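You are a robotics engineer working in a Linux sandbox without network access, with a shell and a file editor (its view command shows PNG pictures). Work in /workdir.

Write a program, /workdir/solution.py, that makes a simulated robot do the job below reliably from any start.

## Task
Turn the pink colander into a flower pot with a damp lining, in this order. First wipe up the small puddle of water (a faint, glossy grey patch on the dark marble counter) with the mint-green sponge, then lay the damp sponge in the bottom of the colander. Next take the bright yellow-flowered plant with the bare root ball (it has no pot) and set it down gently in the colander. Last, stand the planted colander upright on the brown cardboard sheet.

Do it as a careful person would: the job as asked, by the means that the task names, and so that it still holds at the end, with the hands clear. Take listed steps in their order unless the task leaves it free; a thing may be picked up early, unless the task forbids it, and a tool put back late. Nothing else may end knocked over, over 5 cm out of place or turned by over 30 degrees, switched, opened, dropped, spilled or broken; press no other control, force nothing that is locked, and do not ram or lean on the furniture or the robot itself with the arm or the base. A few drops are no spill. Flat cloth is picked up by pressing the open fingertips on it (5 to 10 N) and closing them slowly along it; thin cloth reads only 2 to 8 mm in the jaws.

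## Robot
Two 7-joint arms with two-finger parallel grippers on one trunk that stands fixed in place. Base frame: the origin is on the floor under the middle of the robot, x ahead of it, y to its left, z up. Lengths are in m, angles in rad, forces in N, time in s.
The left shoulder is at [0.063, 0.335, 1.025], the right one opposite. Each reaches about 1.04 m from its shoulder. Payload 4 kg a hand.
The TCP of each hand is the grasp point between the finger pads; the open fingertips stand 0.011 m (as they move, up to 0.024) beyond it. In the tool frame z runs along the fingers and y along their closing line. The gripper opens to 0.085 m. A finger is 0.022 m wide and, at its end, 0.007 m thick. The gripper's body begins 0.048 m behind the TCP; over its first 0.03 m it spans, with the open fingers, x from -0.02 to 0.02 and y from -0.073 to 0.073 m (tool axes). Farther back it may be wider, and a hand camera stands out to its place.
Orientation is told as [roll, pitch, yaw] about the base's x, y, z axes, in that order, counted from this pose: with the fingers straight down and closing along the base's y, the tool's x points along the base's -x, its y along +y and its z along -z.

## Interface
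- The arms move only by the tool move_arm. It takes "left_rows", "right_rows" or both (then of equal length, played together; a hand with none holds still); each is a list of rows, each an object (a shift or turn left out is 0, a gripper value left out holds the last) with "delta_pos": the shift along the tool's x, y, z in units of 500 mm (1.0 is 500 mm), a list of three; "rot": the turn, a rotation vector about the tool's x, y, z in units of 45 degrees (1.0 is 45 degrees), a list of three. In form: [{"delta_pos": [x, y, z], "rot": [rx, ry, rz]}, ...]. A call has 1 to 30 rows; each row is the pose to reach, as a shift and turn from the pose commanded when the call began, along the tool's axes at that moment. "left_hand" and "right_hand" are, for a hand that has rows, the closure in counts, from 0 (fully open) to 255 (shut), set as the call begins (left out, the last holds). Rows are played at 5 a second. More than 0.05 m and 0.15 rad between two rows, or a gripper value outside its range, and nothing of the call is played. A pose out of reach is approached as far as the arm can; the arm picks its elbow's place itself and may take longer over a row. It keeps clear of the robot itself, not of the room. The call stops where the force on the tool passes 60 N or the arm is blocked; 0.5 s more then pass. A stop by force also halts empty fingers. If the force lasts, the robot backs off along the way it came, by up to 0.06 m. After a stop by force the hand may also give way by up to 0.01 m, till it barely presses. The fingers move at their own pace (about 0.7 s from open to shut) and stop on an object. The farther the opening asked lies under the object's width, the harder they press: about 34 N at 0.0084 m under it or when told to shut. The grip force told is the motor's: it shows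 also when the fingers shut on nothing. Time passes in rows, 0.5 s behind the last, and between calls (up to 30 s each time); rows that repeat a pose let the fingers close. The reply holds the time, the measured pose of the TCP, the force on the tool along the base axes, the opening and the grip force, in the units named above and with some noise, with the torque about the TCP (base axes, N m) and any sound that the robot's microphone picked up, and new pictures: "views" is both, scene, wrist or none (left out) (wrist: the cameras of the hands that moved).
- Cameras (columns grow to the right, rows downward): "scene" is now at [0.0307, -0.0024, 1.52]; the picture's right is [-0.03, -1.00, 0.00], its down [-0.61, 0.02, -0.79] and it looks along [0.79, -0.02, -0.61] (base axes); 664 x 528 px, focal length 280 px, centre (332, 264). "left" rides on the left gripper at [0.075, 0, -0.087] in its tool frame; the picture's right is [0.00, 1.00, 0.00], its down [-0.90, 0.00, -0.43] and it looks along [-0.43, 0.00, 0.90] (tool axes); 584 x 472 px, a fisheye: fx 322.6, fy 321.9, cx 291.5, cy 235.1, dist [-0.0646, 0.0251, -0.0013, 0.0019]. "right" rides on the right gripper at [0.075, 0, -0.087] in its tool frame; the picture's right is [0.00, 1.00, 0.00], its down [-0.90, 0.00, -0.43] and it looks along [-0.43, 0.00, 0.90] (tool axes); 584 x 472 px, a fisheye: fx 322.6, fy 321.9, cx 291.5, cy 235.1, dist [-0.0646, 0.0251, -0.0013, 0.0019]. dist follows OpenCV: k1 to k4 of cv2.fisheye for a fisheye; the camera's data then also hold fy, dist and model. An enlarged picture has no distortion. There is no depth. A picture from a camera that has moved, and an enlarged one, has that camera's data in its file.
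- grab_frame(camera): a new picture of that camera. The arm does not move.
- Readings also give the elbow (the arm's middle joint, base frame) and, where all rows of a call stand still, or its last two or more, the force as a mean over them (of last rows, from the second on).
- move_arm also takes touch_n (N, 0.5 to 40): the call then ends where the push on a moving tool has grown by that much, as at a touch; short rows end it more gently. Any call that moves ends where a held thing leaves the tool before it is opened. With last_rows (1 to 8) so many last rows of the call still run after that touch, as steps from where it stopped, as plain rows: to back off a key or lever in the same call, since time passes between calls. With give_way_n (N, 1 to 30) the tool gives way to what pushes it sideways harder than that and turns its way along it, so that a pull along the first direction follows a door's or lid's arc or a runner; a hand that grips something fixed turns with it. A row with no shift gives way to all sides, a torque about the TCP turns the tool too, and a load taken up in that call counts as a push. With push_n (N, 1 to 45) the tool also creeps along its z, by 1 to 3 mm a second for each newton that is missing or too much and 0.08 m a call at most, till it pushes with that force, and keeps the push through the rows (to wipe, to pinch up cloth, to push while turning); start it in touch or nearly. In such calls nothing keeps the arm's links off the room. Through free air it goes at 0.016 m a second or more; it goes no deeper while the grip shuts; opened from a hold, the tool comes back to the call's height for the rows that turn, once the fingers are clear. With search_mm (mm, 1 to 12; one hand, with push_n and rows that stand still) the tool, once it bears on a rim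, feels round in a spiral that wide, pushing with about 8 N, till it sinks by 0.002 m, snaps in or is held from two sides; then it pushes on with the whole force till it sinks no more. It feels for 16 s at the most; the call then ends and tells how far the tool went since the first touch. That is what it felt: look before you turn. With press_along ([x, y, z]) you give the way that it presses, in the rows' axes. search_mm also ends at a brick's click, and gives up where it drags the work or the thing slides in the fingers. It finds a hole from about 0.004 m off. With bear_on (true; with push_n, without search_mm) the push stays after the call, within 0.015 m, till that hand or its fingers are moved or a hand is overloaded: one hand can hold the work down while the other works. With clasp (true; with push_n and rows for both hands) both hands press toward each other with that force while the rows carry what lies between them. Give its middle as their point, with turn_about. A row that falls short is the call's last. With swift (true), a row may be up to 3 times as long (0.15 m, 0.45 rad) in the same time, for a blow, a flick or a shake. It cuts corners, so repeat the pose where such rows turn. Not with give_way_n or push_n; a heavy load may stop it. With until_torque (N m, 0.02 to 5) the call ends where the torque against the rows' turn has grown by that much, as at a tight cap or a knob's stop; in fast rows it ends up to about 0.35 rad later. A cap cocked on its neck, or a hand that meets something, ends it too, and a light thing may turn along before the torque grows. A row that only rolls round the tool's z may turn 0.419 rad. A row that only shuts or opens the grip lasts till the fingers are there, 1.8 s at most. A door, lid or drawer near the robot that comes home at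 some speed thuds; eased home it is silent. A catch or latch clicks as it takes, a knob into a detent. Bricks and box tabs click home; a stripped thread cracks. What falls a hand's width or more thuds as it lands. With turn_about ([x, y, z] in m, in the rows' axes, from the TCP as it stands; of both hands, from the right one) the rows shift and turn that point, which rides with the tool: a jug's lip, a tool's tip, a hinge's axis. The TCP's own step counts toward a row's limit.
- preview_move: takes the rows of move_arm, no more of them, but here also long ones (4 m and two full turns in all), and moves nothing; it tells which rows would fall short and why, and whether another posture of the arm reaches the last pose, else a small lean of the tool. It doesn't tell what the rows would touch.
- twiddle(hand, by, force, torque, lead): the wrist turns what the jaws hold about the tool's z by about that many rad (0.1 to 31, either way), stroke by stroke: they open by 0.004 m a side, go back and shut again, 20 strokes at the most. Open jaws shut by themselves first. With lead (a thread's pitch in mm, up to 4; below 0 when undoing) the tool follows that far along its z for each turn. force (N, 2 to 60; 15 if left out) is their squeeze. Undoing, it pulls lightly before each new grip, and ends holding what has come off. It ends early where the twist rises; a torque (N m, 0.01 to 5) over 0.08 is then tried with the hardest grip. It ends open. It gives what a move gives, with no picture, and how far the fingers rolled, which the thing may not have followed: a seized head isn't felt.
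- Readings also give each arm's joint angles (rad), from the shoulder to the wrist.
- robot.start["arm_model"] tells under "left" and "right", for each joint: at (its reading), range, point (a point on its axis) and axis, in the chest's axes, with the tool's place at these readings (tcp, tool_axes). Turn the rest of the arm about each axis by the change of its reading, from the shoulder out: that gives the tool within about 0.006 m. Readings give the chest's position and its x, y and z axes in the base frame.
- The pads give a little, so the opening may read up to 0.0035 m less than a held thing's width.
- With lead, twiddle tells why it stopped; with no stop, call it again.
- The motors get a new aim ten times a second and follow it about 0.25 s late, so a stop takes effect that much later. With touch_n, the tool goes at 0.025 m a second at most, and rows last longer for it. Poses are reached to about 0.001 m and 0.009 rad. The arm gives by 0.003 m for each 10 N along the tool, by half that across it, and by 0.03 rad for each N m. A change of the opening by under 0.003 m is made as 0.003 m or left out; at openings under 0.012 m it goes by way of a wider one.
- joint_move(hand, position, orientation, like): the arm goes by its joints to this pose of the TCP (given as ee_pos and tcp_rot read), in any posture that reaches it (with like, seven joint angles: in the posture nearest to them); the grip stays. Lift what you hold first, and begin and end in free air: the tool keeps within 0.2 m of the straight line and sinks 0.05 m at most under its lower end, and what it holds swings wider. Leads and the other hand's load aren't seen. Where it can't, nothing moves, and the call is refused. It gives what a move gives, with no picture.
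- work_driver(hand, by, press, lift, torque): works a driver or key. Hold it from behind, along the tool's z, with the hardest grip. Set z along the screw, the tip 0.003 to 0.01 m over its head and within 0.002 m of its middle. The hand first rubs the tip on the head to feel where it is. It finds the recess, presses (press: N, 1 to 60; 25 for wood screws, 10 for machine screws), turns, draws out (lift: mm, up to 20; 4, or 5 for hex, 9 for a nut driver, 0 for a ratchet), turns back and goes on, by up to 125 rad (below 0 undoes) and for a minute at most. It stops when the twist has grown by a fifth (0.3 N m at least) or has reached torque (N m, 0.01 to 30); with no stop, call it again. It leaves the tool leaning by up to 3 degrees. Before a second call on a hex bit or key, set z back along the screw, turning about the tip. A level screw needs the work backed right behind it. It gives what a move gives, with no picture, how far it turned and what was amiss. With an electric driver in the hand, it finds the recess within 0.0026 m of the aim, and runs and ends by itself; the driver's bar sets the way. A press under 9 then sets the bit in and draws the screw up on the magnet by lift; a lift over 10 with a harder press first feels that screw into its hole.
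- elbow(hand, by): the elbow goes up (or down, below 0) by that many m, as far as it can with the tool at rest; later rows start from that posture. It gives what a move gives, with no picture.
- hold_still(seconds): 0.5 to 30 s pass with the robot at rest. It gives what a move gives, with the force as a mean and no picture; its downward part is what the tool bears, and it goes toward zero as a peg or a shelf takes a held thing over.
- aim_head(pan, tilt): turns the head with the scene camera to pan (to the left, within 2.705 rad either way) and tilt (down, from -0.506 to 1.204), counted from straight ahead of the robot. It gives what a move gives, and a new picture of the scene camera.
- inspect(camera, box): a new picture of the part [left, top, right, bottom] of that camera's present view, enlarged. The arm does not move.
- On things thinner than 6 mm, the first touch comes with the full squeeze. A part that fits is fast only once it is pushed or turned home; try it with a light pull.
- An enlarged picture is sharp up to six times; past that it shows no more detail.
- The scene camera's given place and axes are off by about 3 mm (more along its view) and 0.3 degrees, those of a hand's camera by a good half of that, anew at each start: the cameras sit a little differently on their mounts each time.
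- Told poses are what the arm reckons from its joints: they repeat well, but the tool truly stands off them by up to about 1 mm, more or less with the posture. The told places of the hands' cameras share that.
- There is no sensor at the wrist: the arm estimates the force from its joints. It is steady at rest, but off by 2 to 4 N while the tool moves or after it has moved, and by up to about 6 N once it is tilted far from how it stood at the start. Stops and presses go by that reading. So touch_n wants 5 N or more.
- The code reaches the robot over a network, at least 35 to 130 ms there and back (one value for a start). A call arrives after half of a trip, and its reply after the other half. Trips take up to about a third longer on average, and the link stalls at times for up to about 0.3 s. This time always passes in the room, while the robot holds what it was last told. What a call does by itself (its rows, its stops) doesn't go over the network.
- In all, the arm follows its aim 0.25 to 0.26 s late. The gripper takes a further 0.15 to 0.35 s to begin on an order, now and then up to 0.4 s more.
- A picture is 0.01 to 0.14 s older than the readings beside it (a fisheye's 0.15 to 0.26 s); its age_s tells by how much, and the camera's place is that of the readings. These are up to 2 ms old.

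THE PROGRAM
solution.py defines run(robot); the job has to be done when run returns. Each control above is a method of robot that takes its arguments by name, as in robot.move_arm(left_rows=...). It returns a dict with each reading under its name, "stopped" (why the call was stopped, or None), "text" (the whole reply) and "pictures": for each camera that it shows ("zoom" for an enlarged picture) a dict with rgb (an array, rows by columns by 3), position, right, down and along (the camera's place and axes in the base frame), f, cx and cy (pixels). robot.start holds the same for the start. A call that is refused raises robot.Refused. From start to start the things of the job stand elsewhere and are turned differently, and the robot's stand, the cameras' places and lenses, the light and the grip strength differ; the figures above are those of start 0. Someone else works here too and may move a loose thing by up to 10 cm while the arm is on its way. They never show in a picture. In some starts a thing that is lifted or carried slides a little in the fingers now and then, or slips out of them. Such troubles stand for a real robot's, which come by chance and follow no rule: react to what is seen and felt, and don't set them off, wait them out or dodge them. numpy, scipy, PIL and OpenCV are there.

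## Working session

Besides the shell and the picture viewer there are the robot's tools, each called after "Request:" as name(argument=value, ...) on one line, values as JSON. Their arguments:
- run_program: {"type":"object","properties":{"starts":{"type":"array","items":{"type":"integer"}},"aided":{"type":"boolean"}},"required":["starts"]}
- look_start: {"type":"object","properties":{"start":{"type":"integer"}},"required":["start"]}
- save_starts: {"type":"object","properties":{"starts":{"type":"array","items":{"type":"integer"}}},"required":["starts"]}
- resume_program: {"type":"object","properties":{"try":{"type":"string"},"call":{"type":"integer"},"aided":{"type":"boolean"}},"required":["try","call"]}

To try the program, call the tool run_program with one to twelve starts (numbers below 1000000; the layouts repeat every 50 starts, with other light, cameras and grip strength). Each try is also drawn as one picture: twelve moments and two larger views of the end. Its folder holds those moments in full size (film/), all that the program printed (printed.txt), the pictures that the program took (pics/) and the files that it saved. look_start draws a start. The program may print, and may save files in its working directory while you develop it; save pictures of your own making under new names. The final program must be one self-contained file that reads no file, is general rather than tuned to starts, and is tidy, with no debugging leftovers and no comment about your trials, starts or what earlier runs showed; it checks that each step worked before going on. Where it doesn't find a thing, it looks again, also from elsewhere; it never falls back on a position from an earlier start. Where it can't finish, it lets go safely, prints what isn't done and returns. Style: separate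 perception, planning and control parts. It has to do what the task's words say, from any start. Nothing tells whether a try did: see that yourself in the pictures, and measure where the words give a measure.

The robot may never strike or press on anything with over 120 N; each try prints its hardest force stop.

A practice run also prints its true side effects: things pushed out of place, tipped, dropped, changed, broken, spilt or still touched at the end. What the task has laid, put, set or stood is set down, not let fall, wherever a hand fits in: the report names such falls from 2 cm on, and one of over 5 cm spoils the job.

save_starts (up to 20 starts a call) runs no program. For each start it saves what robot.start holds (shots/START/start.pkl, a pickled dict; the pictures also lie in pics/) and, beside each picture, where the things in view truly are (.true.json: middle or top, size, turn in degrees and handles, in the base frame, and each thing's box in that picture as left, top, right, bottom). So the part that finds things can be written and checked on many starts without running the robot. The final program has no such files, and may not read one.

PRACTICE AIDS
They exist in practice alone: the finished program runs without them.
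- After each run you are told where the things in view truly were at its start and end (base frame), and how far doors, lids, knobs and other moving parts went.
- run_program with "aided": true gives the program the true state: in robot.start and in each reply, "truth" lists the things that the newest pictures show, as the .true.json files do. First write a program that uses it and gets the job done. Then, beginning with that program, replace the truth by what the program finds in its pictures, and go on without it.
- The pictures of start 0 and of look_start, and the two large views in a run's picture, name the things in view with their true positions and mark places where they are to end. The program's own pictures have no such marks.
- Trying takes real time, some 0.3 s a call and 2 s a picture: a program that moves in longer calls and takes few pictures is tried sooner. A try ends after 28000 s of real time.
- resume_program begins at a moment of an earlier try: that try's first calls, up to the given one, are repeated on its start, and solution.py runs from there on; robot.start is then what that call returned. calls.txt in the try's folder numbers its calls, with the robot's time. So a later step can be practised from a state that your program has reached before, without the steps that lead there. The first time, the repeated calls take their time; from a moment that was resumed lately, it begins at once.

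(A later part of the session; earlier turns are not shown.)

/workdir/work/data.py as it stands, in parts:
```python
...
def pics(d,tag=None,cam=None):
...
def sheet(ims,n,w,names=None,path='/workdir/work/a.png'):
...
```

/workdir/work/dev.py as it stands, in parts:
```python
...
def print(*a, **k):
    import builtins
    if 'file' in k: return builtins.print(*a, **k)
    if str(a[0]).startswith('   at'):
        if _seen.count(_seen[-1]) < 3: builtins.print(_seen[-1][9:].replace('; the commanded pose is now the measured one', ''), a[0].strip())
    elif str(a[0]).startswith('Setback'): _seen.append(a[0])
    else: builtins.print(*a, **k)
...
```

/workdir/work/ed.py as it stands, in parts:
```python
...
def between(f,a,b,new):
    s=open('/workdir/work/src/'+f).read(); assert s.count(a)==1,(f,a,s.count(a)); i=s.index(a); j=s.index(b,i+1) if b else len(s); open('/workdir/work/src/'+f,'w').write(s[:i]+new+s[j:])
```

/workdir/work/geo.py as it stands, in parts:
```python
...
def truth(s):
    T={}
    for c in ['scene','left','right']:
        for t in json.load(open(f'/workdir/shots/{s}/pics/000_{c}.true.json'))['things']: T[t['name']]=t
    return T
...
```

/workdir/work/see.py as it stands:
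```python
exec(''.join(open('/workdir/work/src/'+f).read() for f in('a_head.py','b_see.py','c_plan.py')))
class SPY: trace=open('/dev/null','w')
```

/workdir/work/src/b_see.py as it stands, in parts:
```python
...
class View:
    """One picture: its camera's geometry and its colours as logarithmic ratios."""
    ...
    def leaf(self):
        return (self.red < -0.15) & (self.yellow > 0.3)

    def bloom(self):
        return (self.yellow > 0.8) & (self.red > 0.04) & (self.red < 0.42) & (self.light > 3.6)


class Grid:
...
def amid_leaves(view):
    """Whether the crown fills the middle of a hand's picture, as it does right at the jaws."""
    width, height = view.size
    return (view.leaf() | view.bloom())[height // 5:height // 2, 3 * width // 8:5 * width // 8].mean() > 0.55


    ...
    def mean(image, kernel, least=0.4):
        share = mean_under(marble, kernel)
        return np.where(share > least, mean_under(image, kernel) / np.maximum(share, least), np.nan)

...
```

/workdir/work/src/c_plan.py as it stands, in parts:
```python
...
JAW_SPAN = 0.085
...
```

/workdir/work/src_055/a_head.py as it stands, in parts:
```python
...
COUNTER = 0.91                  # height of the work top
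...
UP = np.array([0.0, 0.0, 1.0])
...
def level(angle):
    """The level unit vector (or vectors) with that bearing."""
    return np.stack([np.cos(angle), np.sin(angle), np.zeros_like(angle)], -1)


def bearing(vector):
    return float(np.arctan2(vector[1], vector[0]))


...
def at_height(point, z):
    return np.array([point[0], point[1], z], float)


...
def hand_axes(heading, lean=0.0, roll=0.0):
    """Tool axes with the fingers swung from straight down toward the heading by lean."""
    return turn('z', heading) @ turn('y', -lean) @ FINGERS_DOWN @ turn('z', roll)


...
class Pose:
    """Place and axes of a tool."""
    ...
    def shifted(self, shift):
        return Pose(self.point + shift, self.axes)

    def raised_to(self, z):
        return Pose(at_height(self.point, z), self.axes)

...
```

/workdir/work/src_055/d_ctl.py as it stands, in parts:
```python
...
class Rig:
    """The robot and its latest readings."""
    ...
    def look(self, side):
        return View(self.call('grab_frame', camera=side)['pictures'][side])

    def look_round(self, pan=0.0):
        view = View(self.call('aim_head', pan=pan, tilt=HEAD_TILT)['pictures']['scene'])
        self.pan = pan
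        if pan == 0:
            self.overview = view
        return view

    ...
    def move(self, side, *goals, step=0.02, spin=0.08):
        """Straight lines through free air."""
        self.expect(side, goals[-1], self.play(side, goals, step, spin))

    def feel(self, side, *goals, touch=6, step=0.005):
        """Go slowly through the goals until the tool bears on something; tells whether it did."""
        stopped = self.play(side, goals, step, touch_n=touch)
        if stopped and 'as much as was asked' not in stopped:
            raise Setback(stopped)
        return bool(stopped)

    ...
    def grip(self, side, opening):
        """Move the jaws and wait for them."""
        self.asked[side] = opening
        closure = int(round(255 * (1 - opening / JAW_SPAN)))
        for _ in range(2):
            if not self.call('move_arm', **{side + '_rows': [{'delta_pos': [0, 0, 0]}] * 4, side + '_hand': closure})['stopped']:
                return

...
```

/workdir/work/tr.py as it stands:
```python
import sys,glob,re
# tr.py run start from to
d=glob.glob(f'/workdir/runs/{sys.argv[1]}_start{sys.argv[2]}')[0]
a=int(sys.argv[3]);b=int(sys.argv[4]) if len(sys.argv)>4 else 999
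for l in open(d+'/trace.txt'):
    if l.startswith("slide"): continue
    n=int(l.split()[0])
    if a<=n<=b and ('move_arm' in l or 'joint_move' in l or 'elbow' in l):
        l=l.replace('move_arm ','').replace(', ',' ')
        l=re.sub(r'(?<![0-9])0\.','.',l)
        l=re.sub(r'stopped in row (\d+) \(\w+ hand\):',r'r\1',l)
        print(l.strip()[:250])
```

Request:
run_program(starts=[101,104,108,112,118], aided=true)

```text
start 101: the program ran to its end; ended at 831 s after 379 calls; force stops 0; side effects: none; picture: runs/056_start101/film.png
truly, at the start (base frame, m): mint sponge middle [0.55, -0.37, 0.922]; colander middle [0.555, -0.087, 0.976], turned -172.0 degrees; yellow kalanchoe middle [0.505, 0.403, 1.023], turned -51.0 degrees; spray card top [0.921, 0.084, 0.913], turned -86.0 degrees
truly, at the end (base frame, m): mint sponge middle [0.912, 0.086, 0.961]; colander middle [0.914, 0.09, 0.98], turned -149.0 degrees; yellow kalanchoe middle [0.938, 0.093, 1.082], turned -96.0 degrees; spray card top [0.921, 0.084, 0.913], turned -86.0 degrees; rain boot middle [0.28, -0.95, 1.096], turned -70.0 degrees; lid middle [0.51, -0.8, 1.087], turned 90.0 degrees; spray paint can middle [0.51, -0.8, 0.998], turned 90.0 degrees; cream kalanchoe middle [0.551, 0.698, 1.032], turned 90.0 degrees
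truly, parts that move: right wall cupboard door turns from 0 (shut) to 108 (open) degrees: 0 at the start, 0 to 0 on the way, 0 at the end; left wall cupboard door turns from 0 (shut) to 108 (open) degrees: 0 at the start, 0 to 0 on the way, 0 at the end
hung at [0.489 0.389 1.043] [0.515, 0.421, 1.013] 39 68
harness hang. at 68 pot
shed [0.537, 0.448, 0.957] 81 74
hung at [ 0.564 -0.009  1.149] [0.58, -0.016, 1.165] 3 134
harness hang. at 134 pot
shed [0.587, 0.241, 1.023] 0 145
the plant cannot be lowered onto the lining. at 180 pot.pot
the plant has slid in the jaws. at 214 pot.pot.check_plant
the plant has slid in the jaws. at 251 pot.pot.check_plant
stopped in row 6 (right hand): the held thing left the tool. at 252 retreat.put_plant_down
The job is done.
steps wipe line pot retreat raise_plant pot retreat pot retreat pot retreat pot retreat pot retreat pot stand
END min[0.912, 0.086, 0.961] tNone col[0.914, 0.09, 0.98] t0 yel[0.938, 0.093, 1.082] t5

start 104: the program crashed; ended at 172 s after 88 calls; force stops 0; side effects: none; picture: runs/056_start104/film.png
truly, at the start (base frame, m): mint sponge middle [0.55, -0.37, 0.922]; colander middle [0.507, 0.029, 0.976], turned -81.0 degrees; yellow kalanchoe middle [0.482, 0.351, 1.023], turned -26.0 degrees; spray card top [0.89, 0.2, 0.913], turned 172.0 degrees
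truly, at the end (base frame, m): mint sponge middle [0.505, 0.032, 0.963]; colander middle [0.507, 0.029, 0.976], turned -81.0 degrees; yellow kalanchoe middle [0.43, 0.215, 1.023], turned -57.0 degrees; spray card top [0.89, 0.2, 0.913], turned 172.0 degrees; rain boot middle [0.28, -0.95, 1.096], turned -70.0 degrees; lid middle [0.51, -0.8, 1.087], turned 90.0 degrees; spray paint can middle [0.51, -0.8, 0.998], turned 90.0 degrees; cream kalanchoe middle [0.551, 0.698, 1.032], turned 90.0 degrees
hung at [0.475 0.337 1.044] [0.493, 0.361, 1.041] 16 68
harness hang. at 68 pot
shed [0.448, 0.269, 1.024] 10 74
AttributeError: 'NoneType' object has no attribute 'cos'

The above exception was the direct cause of the following exception:

Traceback (most recent call last):
  File "solution.py", line 1689, in run
    _run(SPY)
    ~~~~^^^^^
  File "solution.py", line 1628, in run
    step()
    ~~~~^^
  File "solution.py", line 1709, in pot
    rig.travel(side, ball_way(self.plant, approach)[0], self.posts())
                     ~~~~~~~~^^^^^^^^^^^^^^^^^^^^^^
  File "solution.py", line 918, in ball_way
    grasp = Pose(plant.ball + tilt @ (BALL_GRIP * UP - BALL_SHORT * level(heading)),
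                                                                    ~~~~~^^^^^^^^^
  File "solution.py", line 39, in level
    return np.stack([np.cos(angle), np.sin(angle), np.zeros_like(angle)], -1)
                     ~~~~~~^^^^^^^
TypeError: loop of ufunc does not support argument 0 of type NoneType which has no callable cos method

start 108: the program ran to its end; ended at 966 s after 457 calls; force stops 0; side effects: kalanchoe yellow was dropped, not set down; picture: runs/056_start108/film.png
truly, at the start (base frame, m): mint sponge middle [0.5, -0.37, 0.922]; colander middle [0.469, -0.07, 0.976], turned -109.0 degrees; yellow kalanchoe middle [0.634, 0.395, 1.023], turned 108.0 degrees; spray card top [0.86, 0.098, 0.913], turned -178.0 degrees
truly, at the end (base frame, m): mint sponge middle [0.469, -0.067, 0.963]; colander middle [0.469, -0.07, 0.976], turned -109.0 degrees; yellow kalanchoe middle [0.659, -0.712, 0.957], turned -176.0 degrees; spray card top [0.86, 0.098, 0.913], turned -178.0 degrees; lid middle [0.46, -0.8, 1.087], turned 90.0 degrees; rain boot middle [0.23, -0.95, 1.096], turned -70.0 degrees; spray paint can middle [0.46, -0.8, 0.998], turned 90.0 degrees; cream kalanchoe middle [0.501, 0.698, 1.032], turned 90.0 degrees; nursery pot middle [0.514, 0.696, 0.958], turned 90.0 degrees
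truly, parts that move: plant mister trigger turns from 0 (shut) to 20 (open) degrees: -0 at the start, -0 to -0 on the way, -0 at the end
hung at [0.653 0.403 1.047] [0.65, 0.406, 1.025] 6 68
harness hang. at 68 pot
shed [0.658, 0.397, 1.023] 0 74
hung at [0.602 0.234 1.148] [0.592, 0.239, 1.102] 15 98
harness hang. at 98 pot
shed [0.591, 0.241, 1.094] 22 102
the plant was not found. at 127 locate_plant.search.views
the plant was not found. at 149 locate_plant.search.views
Not done: set the plant in the colander; stand the colander on the cardboard.
steps wipe line pot retreat pot retreat
END min[0.469, -0.067, 0.963] tNone col[0.469, -0.07, 0.976] t0 yel[0.659, -0.712, 0.957] t81

start 112: the program ran to its end; ended at 575 s after 277 calls; force stops 0; side effects: none; picture: runs/056_start112/film.png
truly, at the start (base frame, m): mint sponge middle [0.45, -0.37, 0.922]; colander middle [0.428, 0.026, 0.976], turned 77.0 degrees; yellow kalanchoe middle [0.507, 0.42, 1.023], turned -108.0 degrees; spray card top [0.805, 0.102, 0.913], turned 91.0 degrees
truly, at the end (base frame, m): mint sponge middle [0.812, 0.104, 0.961]; colander middle [0.814, 0.106, 0.98], turned 77.0 degrees; yellow kalanchoe middle [0.82, 0.091, 1.083], turned -168.0 degrees; spray card top [0.805, 0.102, 0.913], turned 91.0 degrees; lid middle [0.41, -0.8, 1.087], turned 90.0 degrees; rain boot middle [0.18, -0.95, 1.096], turned -70.0 degrees; spray paint can middle [0.41, -0.8, 0.998], turned 90.0 degrees; cream kalanchoe middle [0.451, 0.698, 1.032], turned 90.0 degrees; nursery pot middle [0.464, 0.696, 0.958], turned 90.0 degrees; nursery pot middle [0.464, 0.585, 0.958], turned 90.0 degrees; nursery pot middle [0.464, 0.807, 0.958], turned 90.0 degrees; leopard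 print shoe middle [0.46, -0.66, 0.931], turned 65.0 degrees; flower box middle [0.525, 0.696, 0.979], turned 90.0 degrees
truly, parts that move: kitchen scale tare button slides from 0 (shut) to 2 (open) mm: -0 at the start, -0 to -0 on the way, -0 at the end; plant mister trigger turns from 0 (shut) to 20 (open) degrees: -0 at the start, -0 to -0 on the way, -0 at the end
hung at [0.495 0.424 1.044] [0.508, 0.414, 1.061] 4 68
harness hang. at 68 pot
shed [0.43, 0.326, 1.042] 14 74
the right arm found no way to [0.7   0.177 1.13 ]. at 121 raise_plant
hung at [0.543 0.096 1.148] [0.562, 0.09, 1.165] 1 153
harness hang. at 153 pot
shed [0.729, 0.154, 1.026] 0 164
the plant has slid in the jaws. at 191 pot.pot.check_plant
The job is done.
steps wipe line pot retreat raise_plant retreat pot retreat pot retreat pot stand
END min[0.812, 0.104, 0.961] tNone col[0.814, 0.106, 0.98] t0 yel[0.82, 0.091, 1.083] t2

start 118: the program ran to its end; ended at 1082 s after 510 calls; force stops 0; side effects: kalanchoe yellow was dropped, not set down; picture: runs/056_start118/film.png
truly, at the start (base frame, m): mint sponge middle [0.55, -0.42, 0.922]; colander middle [0.547, -0.077, 0.976], turned 151.0 degrees; yellow kalanchoe middle [0.636, 0.266, 1.023], turned 31.0 degrees; spray card top [0.921, -0.06, 0.913], turned 81.0 degrees
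truly, at the end (base frame, m): mint sponge middle [0.546, -0.076, 0.963]; colander middle [0.547, -0.077, 0.976], turned 151.0 degrees; yellow kalanchoe middle [0.128, -0.693, 0.955], turned 65.0 degrees; spray card top [0.921, -0.06, 0.913], turned 81.0 degrees; rain boot middle [0.28, -1.0, 1.096], turned -70.0 degrees; lid middle [0.51, -0.85, 1.087], turned 90.0 degrees; spray paint can middle [0.51, -0.85, 0.998], turned 90.0 degrees; cream kalanchoe middle [0.551, 0.648, 1.032], turned 90.0 degrees
truly, parts that move: kitchen scale tare button slides from 0 (shut) to 2 (open) mm: -0 at the start, -0 to -0 on the way, -0 at the end
hung at [0.649 0.254 1.045] [0.652, 0.279, 1.047] 18 69
harness hang. at 69 pot
shed [0.538, 0.21, 1.022] 21 75
the plant was not found. at 105 locate_plant.search.views
the plant was not found. at 132 locate_plant.search.views
Not done: set the plant in the colander; stand the colander on the cardboard.
steps wipe line pot retreat
END min[0.546, -0.076, 0.963] tNone col[0.547, -0.077, 0.976] t0 yel[0.128, -0.693, 0.955] t81
```

```bash
cd /workdir/work; for s in 104 112 118 101; do echo == $s; python tr.py 056 $s 62 78 | sed 's/q \[[^]]*\]//; s/co\[[^]]*\] [^ ]* t0//'; done; echo == 108;  python tr.py 056 108 92 106 | sed 's/q \[[^]]*\]//; s/co\[[^]]*\] [^ ]* t0//'
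cat > t36.py <<'EOF'
import sys,glob
from data import *
from see import *
out=[];lab=[]
for d in sorted(glob.glob('/workdir/runs/'+sys.argv[1]+'*')):
    for p in pics(d):
        if p['cam']=='right' and (p['tag'].endswith('shed_plant') or p['tag'].endswith('_shed2')):
            v=View(p); h,w=v.light.shape
            m=(v.leaf()|v.bloom())[h//5:h//2, 3*w//8:5*w//8].mean()
            out.append(np.clip(p['rgb']*1.3,0,255)); lab.append(d[-3:]+' '+os.path.basename(p['file'])[:3]+p['tag'][-6:]+' %.2f'%m)
print(len(out))
sheet(out[:30],6,320,lab)
EOF
python t36.py 056
```

```text
== 104
62 124.5 pot joint_move r [.3929 .2451 1.024] F [-.7 .2 -.3] w .0851 g .0  |  ye[.482 .351 1.023] -26.0 t0
64 126.5 pot r [.4321 .2876 .9968] F [-1.7 -.3 -.5] w .0851 g .0  |  ye[.482 .351 1.023] -26.0 t0
65 130.1 pot r [.4742 .335 .9986] F [-3.3 -1.9 1.7] w .0851 g .1  |  ye[.491 .358 1.023] -27.0 t0
66 131.8 pot r [.474 .3348 .9991] F [-1.4 -.6 .8] w .0759 g 1.6  |  ye[.492 .359 1.023] -25.0 t0
67 134.4 pot r [.4749 .3366 1.0444] F [-.8 -.1 -5.5] w .0757 g 1.4  |  ye[.493 .361 1.041] -27.0 t16
71 137.5 retreat._shed2.shed_plant r [.4732 .3338 1.0022] F [-3.0 .1 4.1] w .0752 g .0  |  ye[.501 .343 1.023] -38.0 t3
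72 139.7 retreat._shed2.shed_plant.let_go r [.4729 .3337 1.0021] F [-2.4 .1 -.3] w .0851 g .0  |  ye[.501 .343 1.023] -38.0 t3
73 144.2 retreat._shed2.shed_plant r [.3989 .2482 1.022] F [-1.0 .6 -.9] w .0851 g .0  |  ye[.448 .269 1.024] -54.0 t10
75 146.7 retreat r [.362 .2063 1.0835] F [-.1 2.1 -2.2] w .0851 g .0  |  ye[.434 .229 1.024] -71.0 t5
76 148.3 survey.clear_hands joint_move r [.4459 .1433 1.1922] F [-2.2 1.3 -1.9] w .0851 g .1  |
77 151.8 survey.clear_hands joint_move r [.6279 -.3244 1.2285] F [.3 1.8 -.8] w .0851 g .0  |
78 155.8 survey.clear_hands joint_move r [.2179 -.6864 1.2804] F [1.7 1.0 -.9] w .0851 g .1  |
== 112
62 118.9 pot joint_move r [.4152 .3342 1.0236] F [-3.2 -1.3 -.6] w .0848 g .0  |  ye[.507 .42 1.023] -108.0 t0
64 121.1 pot r [.4512 .3746 .9982] F [-4.1 .1 2.2] w .0848 g .1  |  ye[.507 .42 1.023] -108.0 t0
65 124.8 pot r [.4947 .4255 .9962] F [-3.7 1.0 1.3] w .0853 g .1  |  ye[.508 .421 1.023] -109.0 t1
66 127.1 pot r [.4953 .4259 .9988] F [-2.3 1.2 5.1] w .0757 g .5  |  ye[.513 .42 1.023] -109.0 t2
67 129.9 pot r [.4951 .4245 1.0438] F [-3.5 .5 -2.0] w .0751 g .0  |  ye[.508 .414 1.061] -110.0 t4
71 133.3 retreat._shed2.shed_plant r [.4906 .4225 .9985] F [-3.5 -.1 2.0] w .0757 g .6  |  ye[.507 .41 1.024] -110.0 t4
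72 135.1 retreat._shed2.shed_plant.let_go r [.4918 .4224 .9969] F [-2.2 -.5 .4] w .0853 g .0  |  ye[.505 .411 1.023] -110.0 t3
73 139.7 retreat._shed2.shed_plant r [.4179 .3358 1.0245] F [-2.6 .3 -1.5] w .0853 g .1  |  ye[.43 .326 1.042] -106.0 t14
75 142.2 retreat r [.3807 .293 1.0856] F [-2.8 .9 -.4] w .0853 g .1  |  ye[.393 .283 1.103] -106.0 t14
76 146.2 survey.clear_hands joint_move r [.6578 -.2397 1.2884] F [-1.0 -.8 -.5] w .0853 g .0  |
77 149.2 survey.clear_hands joint_move r [.5236 -.5507 1.2738] F [-1.4 -2.3 -1.2] w .0853 g .0  |
78 152.3 survey.clear_hands joint_move r [.2191 -.6859 1.28] F [-1.8 -.5 -.3] w .0853 g .1  |
== 118
62 121.5 pot joint_move r [.525 .0339 1.2248] F [-2.2 .1 2.4] w .0852 g .1  |  ye[.636 .266 1.023] 31.0 t0
63 123.8 pot joint_move r [.5403 .2018 1.0234] F [-1.2 .7 3.2] w .0852 g .0  |  ye[.636 .266 1.023] 31.0 t0
65 125.2 pot r [.5886 .2233 .9979] F [-2.1 .0 2.5] w .0852 g .1  |  ye[.636 .266 1.023] 31.0 t0
66 129.0 pot r [.6468 .2556 .9976] F [-2.4 .0 4.1] w .0852 g .1  |  ye[.644 .278 1.023] 40.0 t0
67 130.7 pot r [.6454 .2572 .999] F [-2.2 .0 5.6] w .0756 g 1.0  |  ye[.647 .277 1.023] 40.0 t0
68 133.5 pot r [.6488 .2543 1.0454] F [-1.8 -.6 -.4] w .0756 g .7  |  ye[.652 .279 1.047] 35.0 t18
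72 136.7 retreat._shed2.shed_plant r [.6443 .2519 1.0046] F [-.6 -1.0 8.4] w .0756 g .4  |  ye[.649 .258 1.026] 32.0 t12
73 138.7 retreat._shed2.shed_plant.let_go r [.644 .2522 1.0049] F [-2.6 .3 2.3] w .0852 g .0  |  ye[.643 .254 1.026] 38.0 t11
74 143.0 retreat._shed2.shed_plant r [.5398 .1993 1.0188] F [-.5 .7 1.5] w .0852 g .1  |  ye[.538 .21 1.022] 41.0 t21
76 145.5 retreat r [.4912 .1725 1.0792] F [-.8 1.2 -1.1] w .0852 g .3  |  ye[.487 .185 1.079] 41.0 t25
77 149.5 survey.clear_hands joint_move r [.5982 -.2687 1.2888] F [-1.3 .9 .5] w .0852 g .0  |
78 153.4 survey.clear_hands joint_move r [.2178 -.6861 1.2802] F [1.8 1.3 .9] w .0852 g .0  |
== 101
62 127.2 pot joint_move r [.4229 .3034 1.0241] F [-2.9 .1 -.6] w .0851 g .0  |  ye[.505 .403 1.023] -51.0 t0
64 128.8 pot r [.458 .3418 .9973] F [-3.3 .3 -.5] w .0851 g .0  |  ye[.505 .403 1.023] -51.0 t0
65 132.2 pot r [.4878 .3889 .997] F [-4.6 1.0 -.5] w .0851 g .1  |  ye[.51 .406 1.023] -56.0 t1
66 134.0 pot r [.4889 .3885 .9995] F [-4.0 .0 2.0] w .0756 g .9  |  ye[.517 .407 1.023] -56.0 t1
67 136.7 pot r [.4888 .3894 1.0433] F [-2.7 1.0 -3.8] w .076 g 1.2  |  ye[.515 .421 1.013] -48.0 t39
71 140.2 retreat._shed2.shed_plant r [.4919 .3921 .9985] F [-3.3 -.2 -.5] w .0752 g .0  |  ye[.537 .447 .957] -129.0 t81
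72 142.2 retreat._shed2.shed_plant.let_go r [.4918 .3921 .9982] F [-3.2 -.3 -.6] w .0851 g .0  |  ye[.537 .448 .957] -132.0 t81
73 146.8 retreat._shed2.shed_plant r [.4282 .299 1.0239] F [-3.4 1.1 1.1] w .0851 g .1  |  ye[.537 .448 .957] -132.0 t81
75 149.4 retreat r [.3957 .2527 1.0854] F [-2.5 .6 -.7] w .0851 g .1  |  ye[.537 .448 .957] -132.0 t81
76 153.3 survey.clear_hands joint_move r [.6381 -.3185 1.2574] F [.7 2.5 -.6] w .0851 g .0  |
77 157.4 survey.clear_hands joint_move r [.2182 -.6867 1.2797] F [.7 -.3 2.0] w .0851 g .1  |
== 108
93 183.1 pot r [.6197 .3652 .9979] F [-1.3 -.7 1.4] w .0853 g .1  |  ye[.658 .397 1.023] 108.0 t0
94 187.0 pot r [.6778 .4052 1.0012] F [-3.7 -2.6 4.4] w .0853 g .1  |  ye[.665 .401 1.024] 108.0 t3
95 189.3 pot r [.6792 .4054 .9995] F [-.2 -.5 2.7] w .0756 g .3  |  ye[.669 .404 1.023] 110.0 t0
96 195.8 pot r [.6777 .4067 1.1467] F [-.7 -.1 -2.9] w .0756 g .0  |  ye[.669 .414 1.101] 111.0 t14
97 199.4 pot r [.6024 .2341 1.1476] F [-.4 -.1 -1.5] w .0756 g .0  |  ye[.592 .239 1.102] 120.0 t15
101 201.4 retreat._shed2.shed_plant.let_go r [.6025 .2347 1.1469] F [-.1 -.2 -1.6] w .0853 g .0  |  ye[.589 .241 1.094] 128.0 t23
103 203.1 survey.clear_hands joint_move r [.6693 .1089 1.2694] F [-.9 .0 -1.4] w .0853 g .1  |
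104 206.7 survey.clear_hands joint_move r [.6876 -.4719 1.2565] F [.6 1.4 -2.8] w .0853 g .1  |
105 210.3 survey.clear_hands joint_move r [.2187 -.6863 1.2807] F [1.1 -.6 .7] w .0853 g .0  |
20
```

View /workdir/work/a.png

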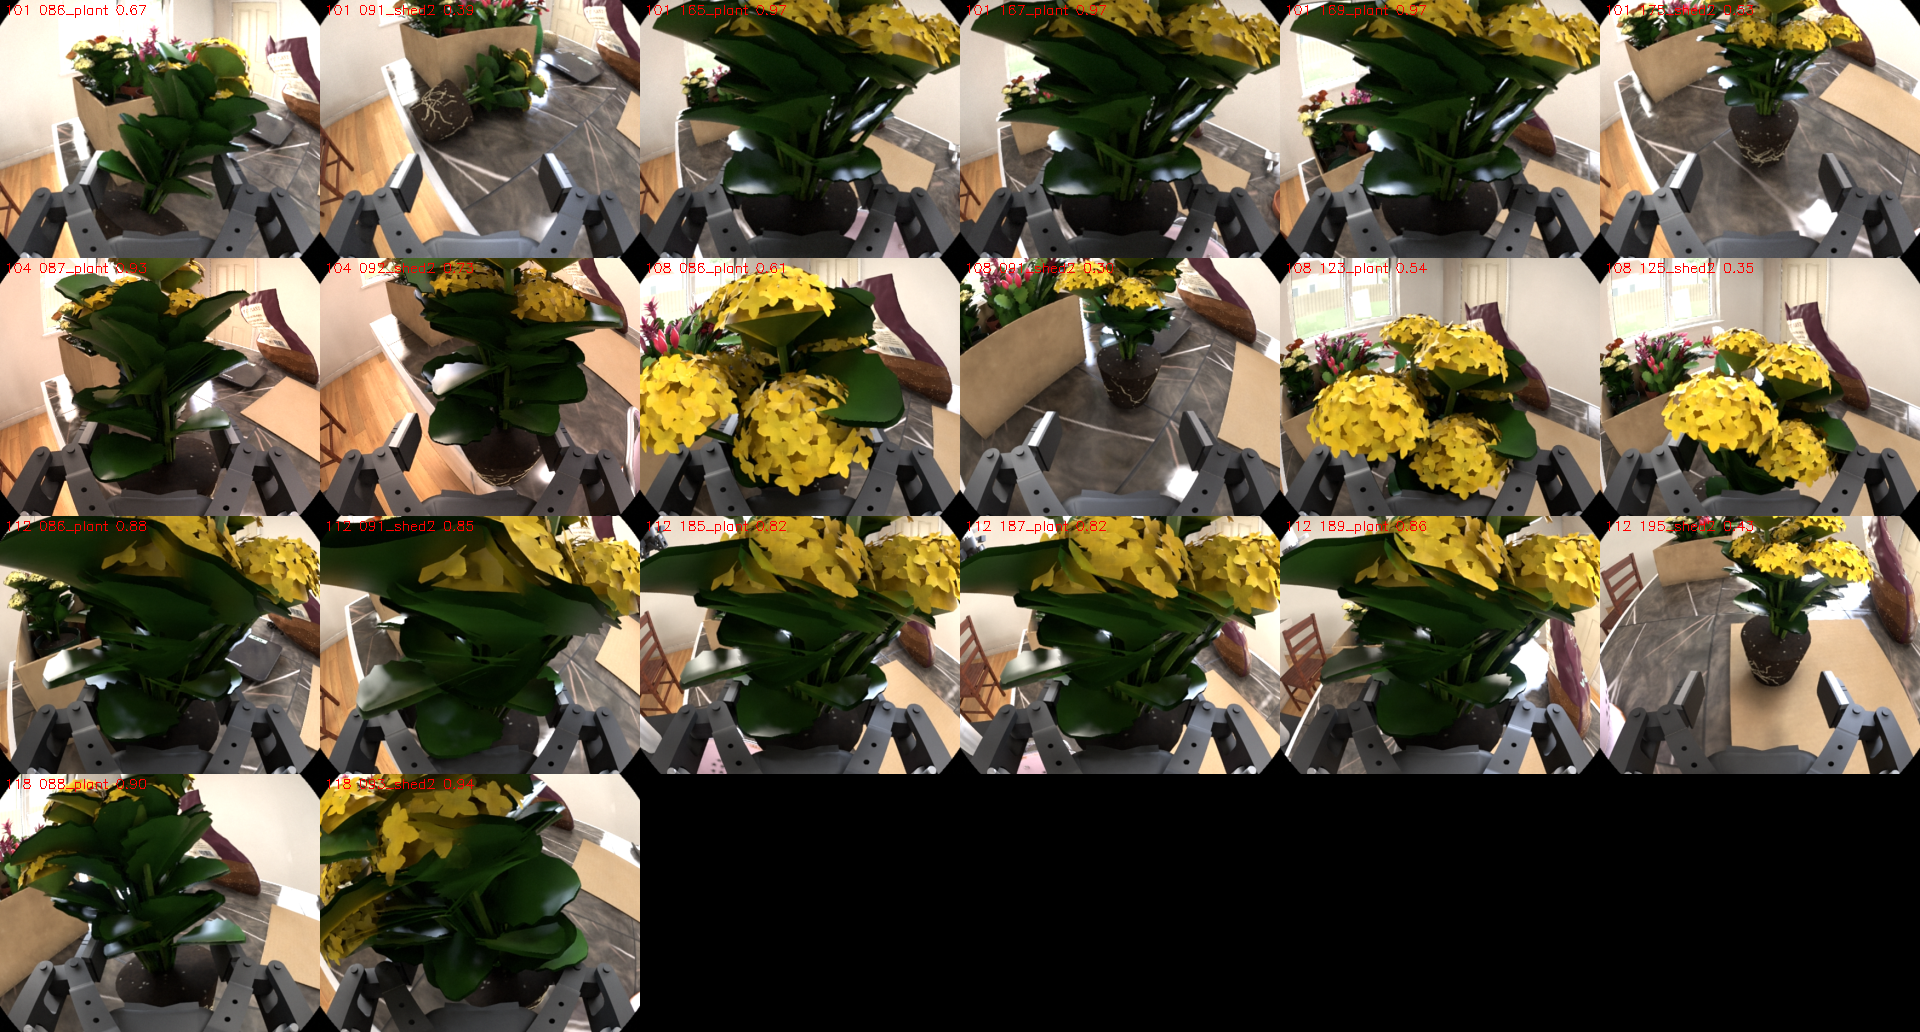

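```bash
cd /workdir/work; cat > t37.py <<'EOF'
import sys,glob
from data import *
from see import *
from collections import defaultdict
R=defaultdict(list)
for d in sorted(glob.glob('/workdir/runs/056_start*'))+glob.glob('/workdir/runs/055_start51')+glob.glob('/workdir/runs/055_start68'):
    for p in pics(d):
        t=p['tag'].split('.')[-1]
        if p['cam'] in('left','right') and t in('shed_plant','_shed2','holds_plant','take_plant','leave_plant'):
            v=View(p); h,w=v.light.shape; c=(v.leaf()|v.bloom())
            R[t].append((d[-3:]+':'+os.path.basename(p['file'])[:3], round(float(c.mean()),2), round(float(c[h//3:2*h//3, w//3:2*w//3].mean()),2)))
for k,v in R.items(): print(k,*[f'{a}={b}/{c}' for a,b,c in v])
EOF
timeout 550 python t37.py; python tr.py 056 101 136 146 | sed 's/q \[[^]]*\]//; s/co\[[^]]*\] [^ ]* t0//'; python tr.py 056 112 155 165 | sed 's/q \[[^]]*\]//; s/co\[[^]]*\] [^ ]* t0//';  python tr.py 056 108 66 76 | sed 's/q \[[^]]*\]//; s/co\[[^]]*\] [^ ]* t0//'; sed -n 66,72p ../runs/056_start104/calls.txt | cut -c1-150
```

```text
holds_plant 101:085=0.18/0.73 101:164=0.38/0.92 101:285=0.18/0.25 101:290=0.14/0.13 104:086=0.22/0.71 108:085=0.39/0.72 108:122=0.29/0.65 112:085=0.44/0.96 112:184=0.42/0.95 118:087=0.27/0.81 t51:293=0.24/0.74 t51:328=0.05/0.17 t68:188=0.47/0.91
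shed_plant 101:086=0.18/0.74 101:165=0.38/0.92 101:167=0.37/0.9 101:169=0.39/0.92 104:087=0.22/0.71 108:086=0.38/0.71 108:123=0.28/0.61 112:086=0.44/0.96 112:185=0.42/0.95 112:187=0.42/0.95 112:189=0.42/0.95 118:088=0.27/0.81
_shed2 101:091=0.07/0.13 101:175=0.11/0.13 104:092=0.25/0.74 108:091=0.1/0.02 108:125=0.22/0.64 112:091=0.48/0.99 112:195=0.1/0.13 118:093=0.43/0.96
take_plant 101:111=0.09/0.0 101:113=0.11/0.02 101:119=0.33/0.6 101:195=0.1/0.12 101:197=0.1/0.02 101:203=0.31/0.58 101:239=0.1/0.11 101:241=0.1/0.02 101:246=0.31/0.61 101:274=0.1/0.12 101:277=0.1/0.02 101:282=0.31/0.61 101:318=0.1/0.12 101:320=0.09/0.01 101:326=0.33/0.64 101:359=0.1/0.11 101:361=0.1/0.02 101:367=0.32/0.63 112:126=0.07/0.0 112:128=0.08/0.0 112:134=0.18/0.24 112:211=0.09/0.08 112:213=0.09/0.03 112:218=0.34/0.58 112:247=0.09/0.09 112:249=0.09/0.03 112:255=0.34/0.63 t51:096=0.04/0.0 t51:116=0.09/0.16 t51:118=0.11/0.02 t51:124=0.33/0.54 t51:153=0.08/0.12 t51:155=0.11/0.02 t51:161=0.34/0.56 t51:278=0.07/0.03 t51:280=0.19/0.2 t51:286=0.65/0.78 t51:316=0.05/0.0 t51:318=0.07/0.0 t51:323=0.17/0.2 t51:345=0.04/0.0 t51:347=0.05/0.0 t51:353=0.15/0.2 t51:416=0.09/0.06 t51:418=0.08/0.02 t51:423=0.3/0.53 t68:094=0.14/0.22 t68:097=0.13/0.02 t68:103=0.45/0.54 t68:135=0.12/0.12 t68:137=0.12/0.02 t68:142=0.47/0.61 t68:177=0.12/0.13 t68:179=0.13/0.02 t68:185=0.44/0.53
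leave_plant 101:382=0.25/0.49 112:272=0.27/0.14 t51:179=0.4/0.74 t51:439=0.3/0.1
137 297.1 retreat._shed2.shed_plant r [.5648 -.0093 1.1906] F [-3.1 .4 -2.6] w .0752 g 1.1  |  ye[.58 -.016 1.206] -121.0 t3
139 301.9 retreat._shed2.shed_plant r [.5739 .2559 1.1895] F [-2.6 .2 -4.0] w .0752 g .4  |  ye[.588 .247 1.206] -130.0 t3
141 305.5 retreat._shed2.shed_plant r [.5754 .255 1.0479] F [-2.5 .7 -2.6] w .0752 g .1  |  ye[.589 .246 1.064] -130.0 t3
142 308.8 retreat._shed2.shed_plant r [.575 .2555 .9996] F [-1.2 .7 1.0] w .0752 g .1  |  ye[.591 .24 1.023] -131.0 t2
143 310.6 retreat._shed2.shed_plant.let_go r [.5747 .2556 .9972] F [-1.0 .8 -1.1] w .0851 g .1  |  ye[.587 .241 1.023] -130.0 t0
144 315.2 retreat._shed2.shed_plant r [.4923 .1786 1.0247] F [-2.6 -.3 -.1] w .0851 g .0  |  ye[.587 .241 1.023] -130.0 t0
146 317.8 retreat r [.4511 .1399 1.0848] F [-2.4 .2 -.4] w .0851 g .1  |  ye[.587 .241 1.023] -130.0 t0
156 325.4 retreat._shed2.shed_plant r [.5427 .097 1.1902] F [-5.3 2.0 -1.3] w .0751 g .2  |  ye[.562 .091 1.207] -97.0 t1
158 328.9 retreat._shed2.shed_plant r [.6998 .1771 1.1898] F [-2.5 2.8 -1.5] w .0751 g .1  |  ye[.719 .175 1.207] -81.0 t5
160 332.3 retreat._shed2.shed_plant r [.7007 .1769 1.0505] F [-3.4 1.9 .2] w .0751 g .7  |  ye[.72 .175 1.068] -81.0 t4
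161 335.5 retreat._shed2.shed_plant r [.7002 .1782 1.0031] F [-2.8 .6 6.0] w .0757 g .2  |  ye[.723 .177 1.026] -85.0 t1
162 337.3 retreat._shed2.shed_plant.let_go r [.699 .1795 1.0019] F [-4.8 .7 5.9] w .0853 g .2  |  ye[.724 .178 1.026] -95.0 t0
163 341.9 retreat._shed2.shed_plant r [.6913 .0634 1.0266] F [-2.0 1.5 1.4] w .0853 g .0  |  ye[.729 .154 1.026] -142.0 t0
165 344.3 retreat r [.6861 .0075 1.087] F [-3.4 2.4 2.1] w .0853 g .1  |  ye[.729 .154 1.026] -142.0 t0
66 128.4 pot r [.6542 .4034 .9996] F [-1.2 -.3 .7] w .0756 g .2  |  ye[.645 .404 1.023] 110.0 t0
67 130.9 pot r [.653 .4028 1.0473] F [-.9 -.6 -.2] w .0756 g .7  |  ye[.65 .406 1.025] 115.0 t6
71 134.6 retreat._shed2.shed_plant r [.6456 .3974 1.001] F [-.8 -.6 4.8] w .0756 g .9  |  ye[.656 .398 1.023] 116.0 t0
72 136.3 retreat._shed2.shed_plant.let_go r [.6459 .3974 .9987] F [-1.1 -.7 3.7] w .0853 g .1  |  ye[.658 .398 1.023] 112.0 t0
73 141.6 retreat._shed2.shed_plant r [.5555 .33 1.0222] F [-1.1 -.2 1.2] w .0853 g .0  |  ye[.658 .397 1.023] 108.0 t0
75 144.1 retreat r [.5103 .2958 1.0827] F [-.1 -.2 -.5] w .0853 g .0  |  ye[.658 .397 1.023] 108.0 t0
76 148.6 survey.clear_hands joint_move r [.735 -.2664 1.2222] F [-.3 .8 .6] w .0853 g .2  |
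66 131.8 s move_arm
67 134.4 s move_arm
68 134.4 s grab_frame
69 134.5 s grab_frame
70 134.5 s grab_frame
71 137.5 s move_arm
72 139.7 s move_arm
```

```bash
cd /workdir/work; cat > /tmp/e.py <<'EOF'
from ed import *
between('b_see.py','def amid_leaves(view):','def ball_slide','''def amid_leaves(view):
    """Whether the crown fills the middle of a hand's picture, as it does right at the jaws."""
    width, height = view.size // 3
    return (view.leaf() | view.bloom())[height:2 * height, width:2 * width].mean() > 0.4


''')
EOF
PYTHONPATH=. python /tmp/e.py
cat > x13.py <<'EOF'

def _run(robot):
    rig = Rig(robot); side = 'right'
    def st(tag):
        a = amid_leaves(rig.look(side)); k = SPY.truth['yellow kalanchoe']
        print(tag, rig.pose(side).point.round(3), np.round(rig.readings['right_wrist_force']), k['centre'], k['yaw'], k['tilt'], a)
    st('begin')
    pose = rig.pose(side); heading = bearing(pose.axes[:, 2])
    rest = Pose(at_height(pose.point, COUNTER + 0.06), hand_axes(heading, np.radians(90)))
    rig.grip(side, JAW_SPAN); st('open')
    rig.feel(side, rest, touch=12); st('down')
    rig.move(side, rig.pose(side).shifted(-0.03 * level(heading) + 0.002 * UP), step=0.005); st('back')
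    rig.feel(side, rig.pose(side).raised_to(COUNTER + 0.06), touch=12); st('down')
    rig.move(side, rig.pose(side).shifted(-0.07 * level(heading)), step=0.008); st('back')
    rig.look_round()
EOF
./build.sh dev.py x13.py
```

```text
1707 ../solution.py
```

Request:
resume_program(try="056_start104", call=68, aided=true)

```text
start 104: the program ran to its end; ended at 148 s after 12 calls; force stops 0; side effects: kalanchoe yellow was dropped, not set down; picture: runs/057_start104/film.png
truly, at the start (base frame, m): mint sponge middle [0.55, -0.37, 0.922]; colander middle [0.507, 0.029, 0.976], turned -81.0 degrees; yellow kalanchoe middle [0.482, 0.351, 1.023], turned -26.0 degrees; spray card top [0.89, 0.2, 0.913], turned 172.0 degrees
truly, at the end (base frame, m): mint sponge middle [0.505, 0.032, 0.963]; colander middle [0.507, 0.029, 0.976], turned -81.0 degrees; yellow kalanchoe middle [0.533, 0.417, 0.957], turned -32.0 degrees; spray card top [0.89, 0.2, 0.913], turned 172.0 degrees; nursery pot middle [0.564, 0.585, 0.958], turned 90.0 degrees; nursery pot middle [0.686, 0.585, 0.958], turned 90.0 degrees; red holiday cactus middle [0.737, 0.587, 1.028], turned 90.0 degrees; cream kalanchoe middle [0.551, 0.698, 1.032], turned 90.0 degrees
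begin [0.475 0.337 1.044] [-1. -0. -6.] [0.493, 0.361, 1.041] -27.0 16 True
open [0.475 0.336 1.045] [-0.  1. -2.] [0.533, 0.417, 0.957] -32.0 74 True
down [0.474 0.337 0.97 ] [-2.  0. -1.] [0.533, 0.417, 0.957] -32.0 74 False
back [0.455 0.314 0.972] [ 0.  2. -0.] [0.533, 0.417, 0.957] -32.0 74 False
down [0.456 0.314 0.97 ] [-0.  1. -1.] [0.533, 0.417, 0.957] -32.0 74 False
back [0.41  0.261 0.97 ] [-1.  2. -0.] [0.533, 0.417, 0.957] -32.0 74 False
steps
END min[0.505, 0.032, 0.963] tNone col[0.507, 0.029, 0.976] t0 yel[0.533, 0.417, 0.957] t74
```

Request:
resume_program(try="056_start112", call=68, aided=true)

```text
start 112: the program ran to its end; ended at 144 s after 12 calls; force stops 0; side effects: none; picture: runs/058_start112/film.png
truly, at the start (base frame, m): mint sponge middle [0.45, -0.37, 0.922]; colander middle [0.428, 0.026, 0.976], turned 77.0 degrees; yellow kalanchoe middle [0.507, 0.42, 1.023], turned -108.0 degrees; spray card top [0.805, 0.102, 0.913], turned 91.0 degrees
truly, at the end (base frame, m): mint sponge middle [0.427, 0.025, 0.963]; colander middle [0.428, 0.026, 0.976], turned 77.0 degrees; yellow kalanchoe middle [0.507, 0.422, 1.023], turned -101.0 degrees; spray card top [0.805, 0.102, 0.913], turned 91.0 degrees; nursery pot middle [0.464, 0.585, 0.958], turned 90.0 degrees; nursery pot middle [0.586, 0.585, 0.958], turned 90.0 degrees; red holiday cactus middle [0.637, 0.587, 1.028], turned 90.0 degrees; nursery pot middle [0.464, 0.696, 0.958], turned 90.0 degrees; cream kalanchoe middle [0.451, 0.698, 1.032], turned 90.0 degrees; flower box middle [0.525, 0.696, 0.979], turned 90.0 degrees; nursery pot middle [0.586, 0.696, 0.958], turned 90.0 degrees; pink holiday cactus middle [0.634, 0.695, 1.043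], turned 90.0 degrees; orange mini rose middle [0.453, 0.818, 1.043], turned 90.0 degrees; nursery pot middle [0.464, 0.807, 0.958], turned 90.0 degrees; kitchen scale middle [0.84, 0.48, 0.919], turned 90.0 degrees
begin [0.495 0.425 1.044] [-3.  0. -2.] [0.508, 0.414, 1.061] -110.0 4 True
open [0.495 0.425 1.044] [-3.  0. -2.] [0.506, 0.411, 1.061] -109.0 5 True
down [0.495 0.426 0.992] [-2. -1.  4.] [0.508, 0.423, 1.023] -105.0 0 True
back [0.476 0.402 0.994] [-2.  2.  3.] [0.507, 0.422, 1.023] -101.0 0 True
down [0.476 0.402 0.97 ] [-3.  0.  2.] [0.507, 0.422, 1.023] -101.0 0 False
back [0.429 0.349 0.97 ] [-2.  1.  2.] [0.507, 0.422, 1.023] -101.0 0 False
steps
END min[0.427, 0.025, 0.963] tNone col[0.428, 0.026, 0.976] t0 yel[0.507, 0.422, 1.023] t0
```

Request:
resume_program(try="056_start118", call=69, aided=true)

```text
start 118: the program ran to its end; ended at 147 s after 12 calls; force stops 0; side effects: none; picture: runs/059_start118/film.png
truly, at the start (base frame, m): mint sponge middle [0.55, -0.42, 0.922]; colander middle [0.547, -0.077, 0.976], turned 151.0 degrees; yellow kalanchoe middle [0.636, 0.266, 1.023], turned 31.0 degrees; spray card top [0.921, -0.06, 0.913], turned 81.0 degrees
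truly, at the end (base frame, m): mint sponge middle [0.546, -0.076, 0.963]; colander middle [0.547, -0.077, 0.976], turned 151.0 degrees; yellow kalanchoe middle [0.634, 0.231, 1.023], turned 13.0 degrees; spray card top [0.921, -0.06, 0.913], turned 81.0 degrees; nursery pot middle [0.564, 0.535, 0.958], turned 90.0 degrees; nursery pot middle [0.686, 0.535, 0.958], turned 90.0 degrees; red holiday cactus middle [0.737, 0.537, 1.028], turned 90.0 degrees; cream kalanchoe middle [0.551, 0.648, 1.032], turned 90.0 degrees; nursery pot middle [0.564, 0.646, 0.958], turned 90.0 degrees; flower box middle [0.625, 0.646, 0.979], turned 90.0 degrees; kitchen scale middle [0.94, 0.43, 0.919], turned 90.0 degrees
begin [0.648 0.254 1.046] [-2. -0.  0.] [0.652, 0.279, 1.046] 35.0 19 True
open [0.648 0.255 1.044] [-1.  1. -0.] [0.65, 0.277, 1.043] 35.0 19 True
down [0.649 0.253 0.999] [-2.  0.  4.] [0.644, 0.243, 1.023] 38.0 0 True
back [0.622 0.24  1.001] [0. 0. 2.] [0.637, 0.237, 1.023] 19.0 2 True
down [0.623 0.24  0.997] [-1. -0.  4.] [0.637, 0.234, 1.023] 19.0 0 True
back [0.56  0.206 0.998] [-1.  1.  4.] [0.634, 0.231, 1.023] 13.0 0 False
steps
END min[0.546, -0.076, 0.963] tNone col[0.547, -0.077, 0.976] t0 yel[0.634, 0.231, 1.023] t0
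```

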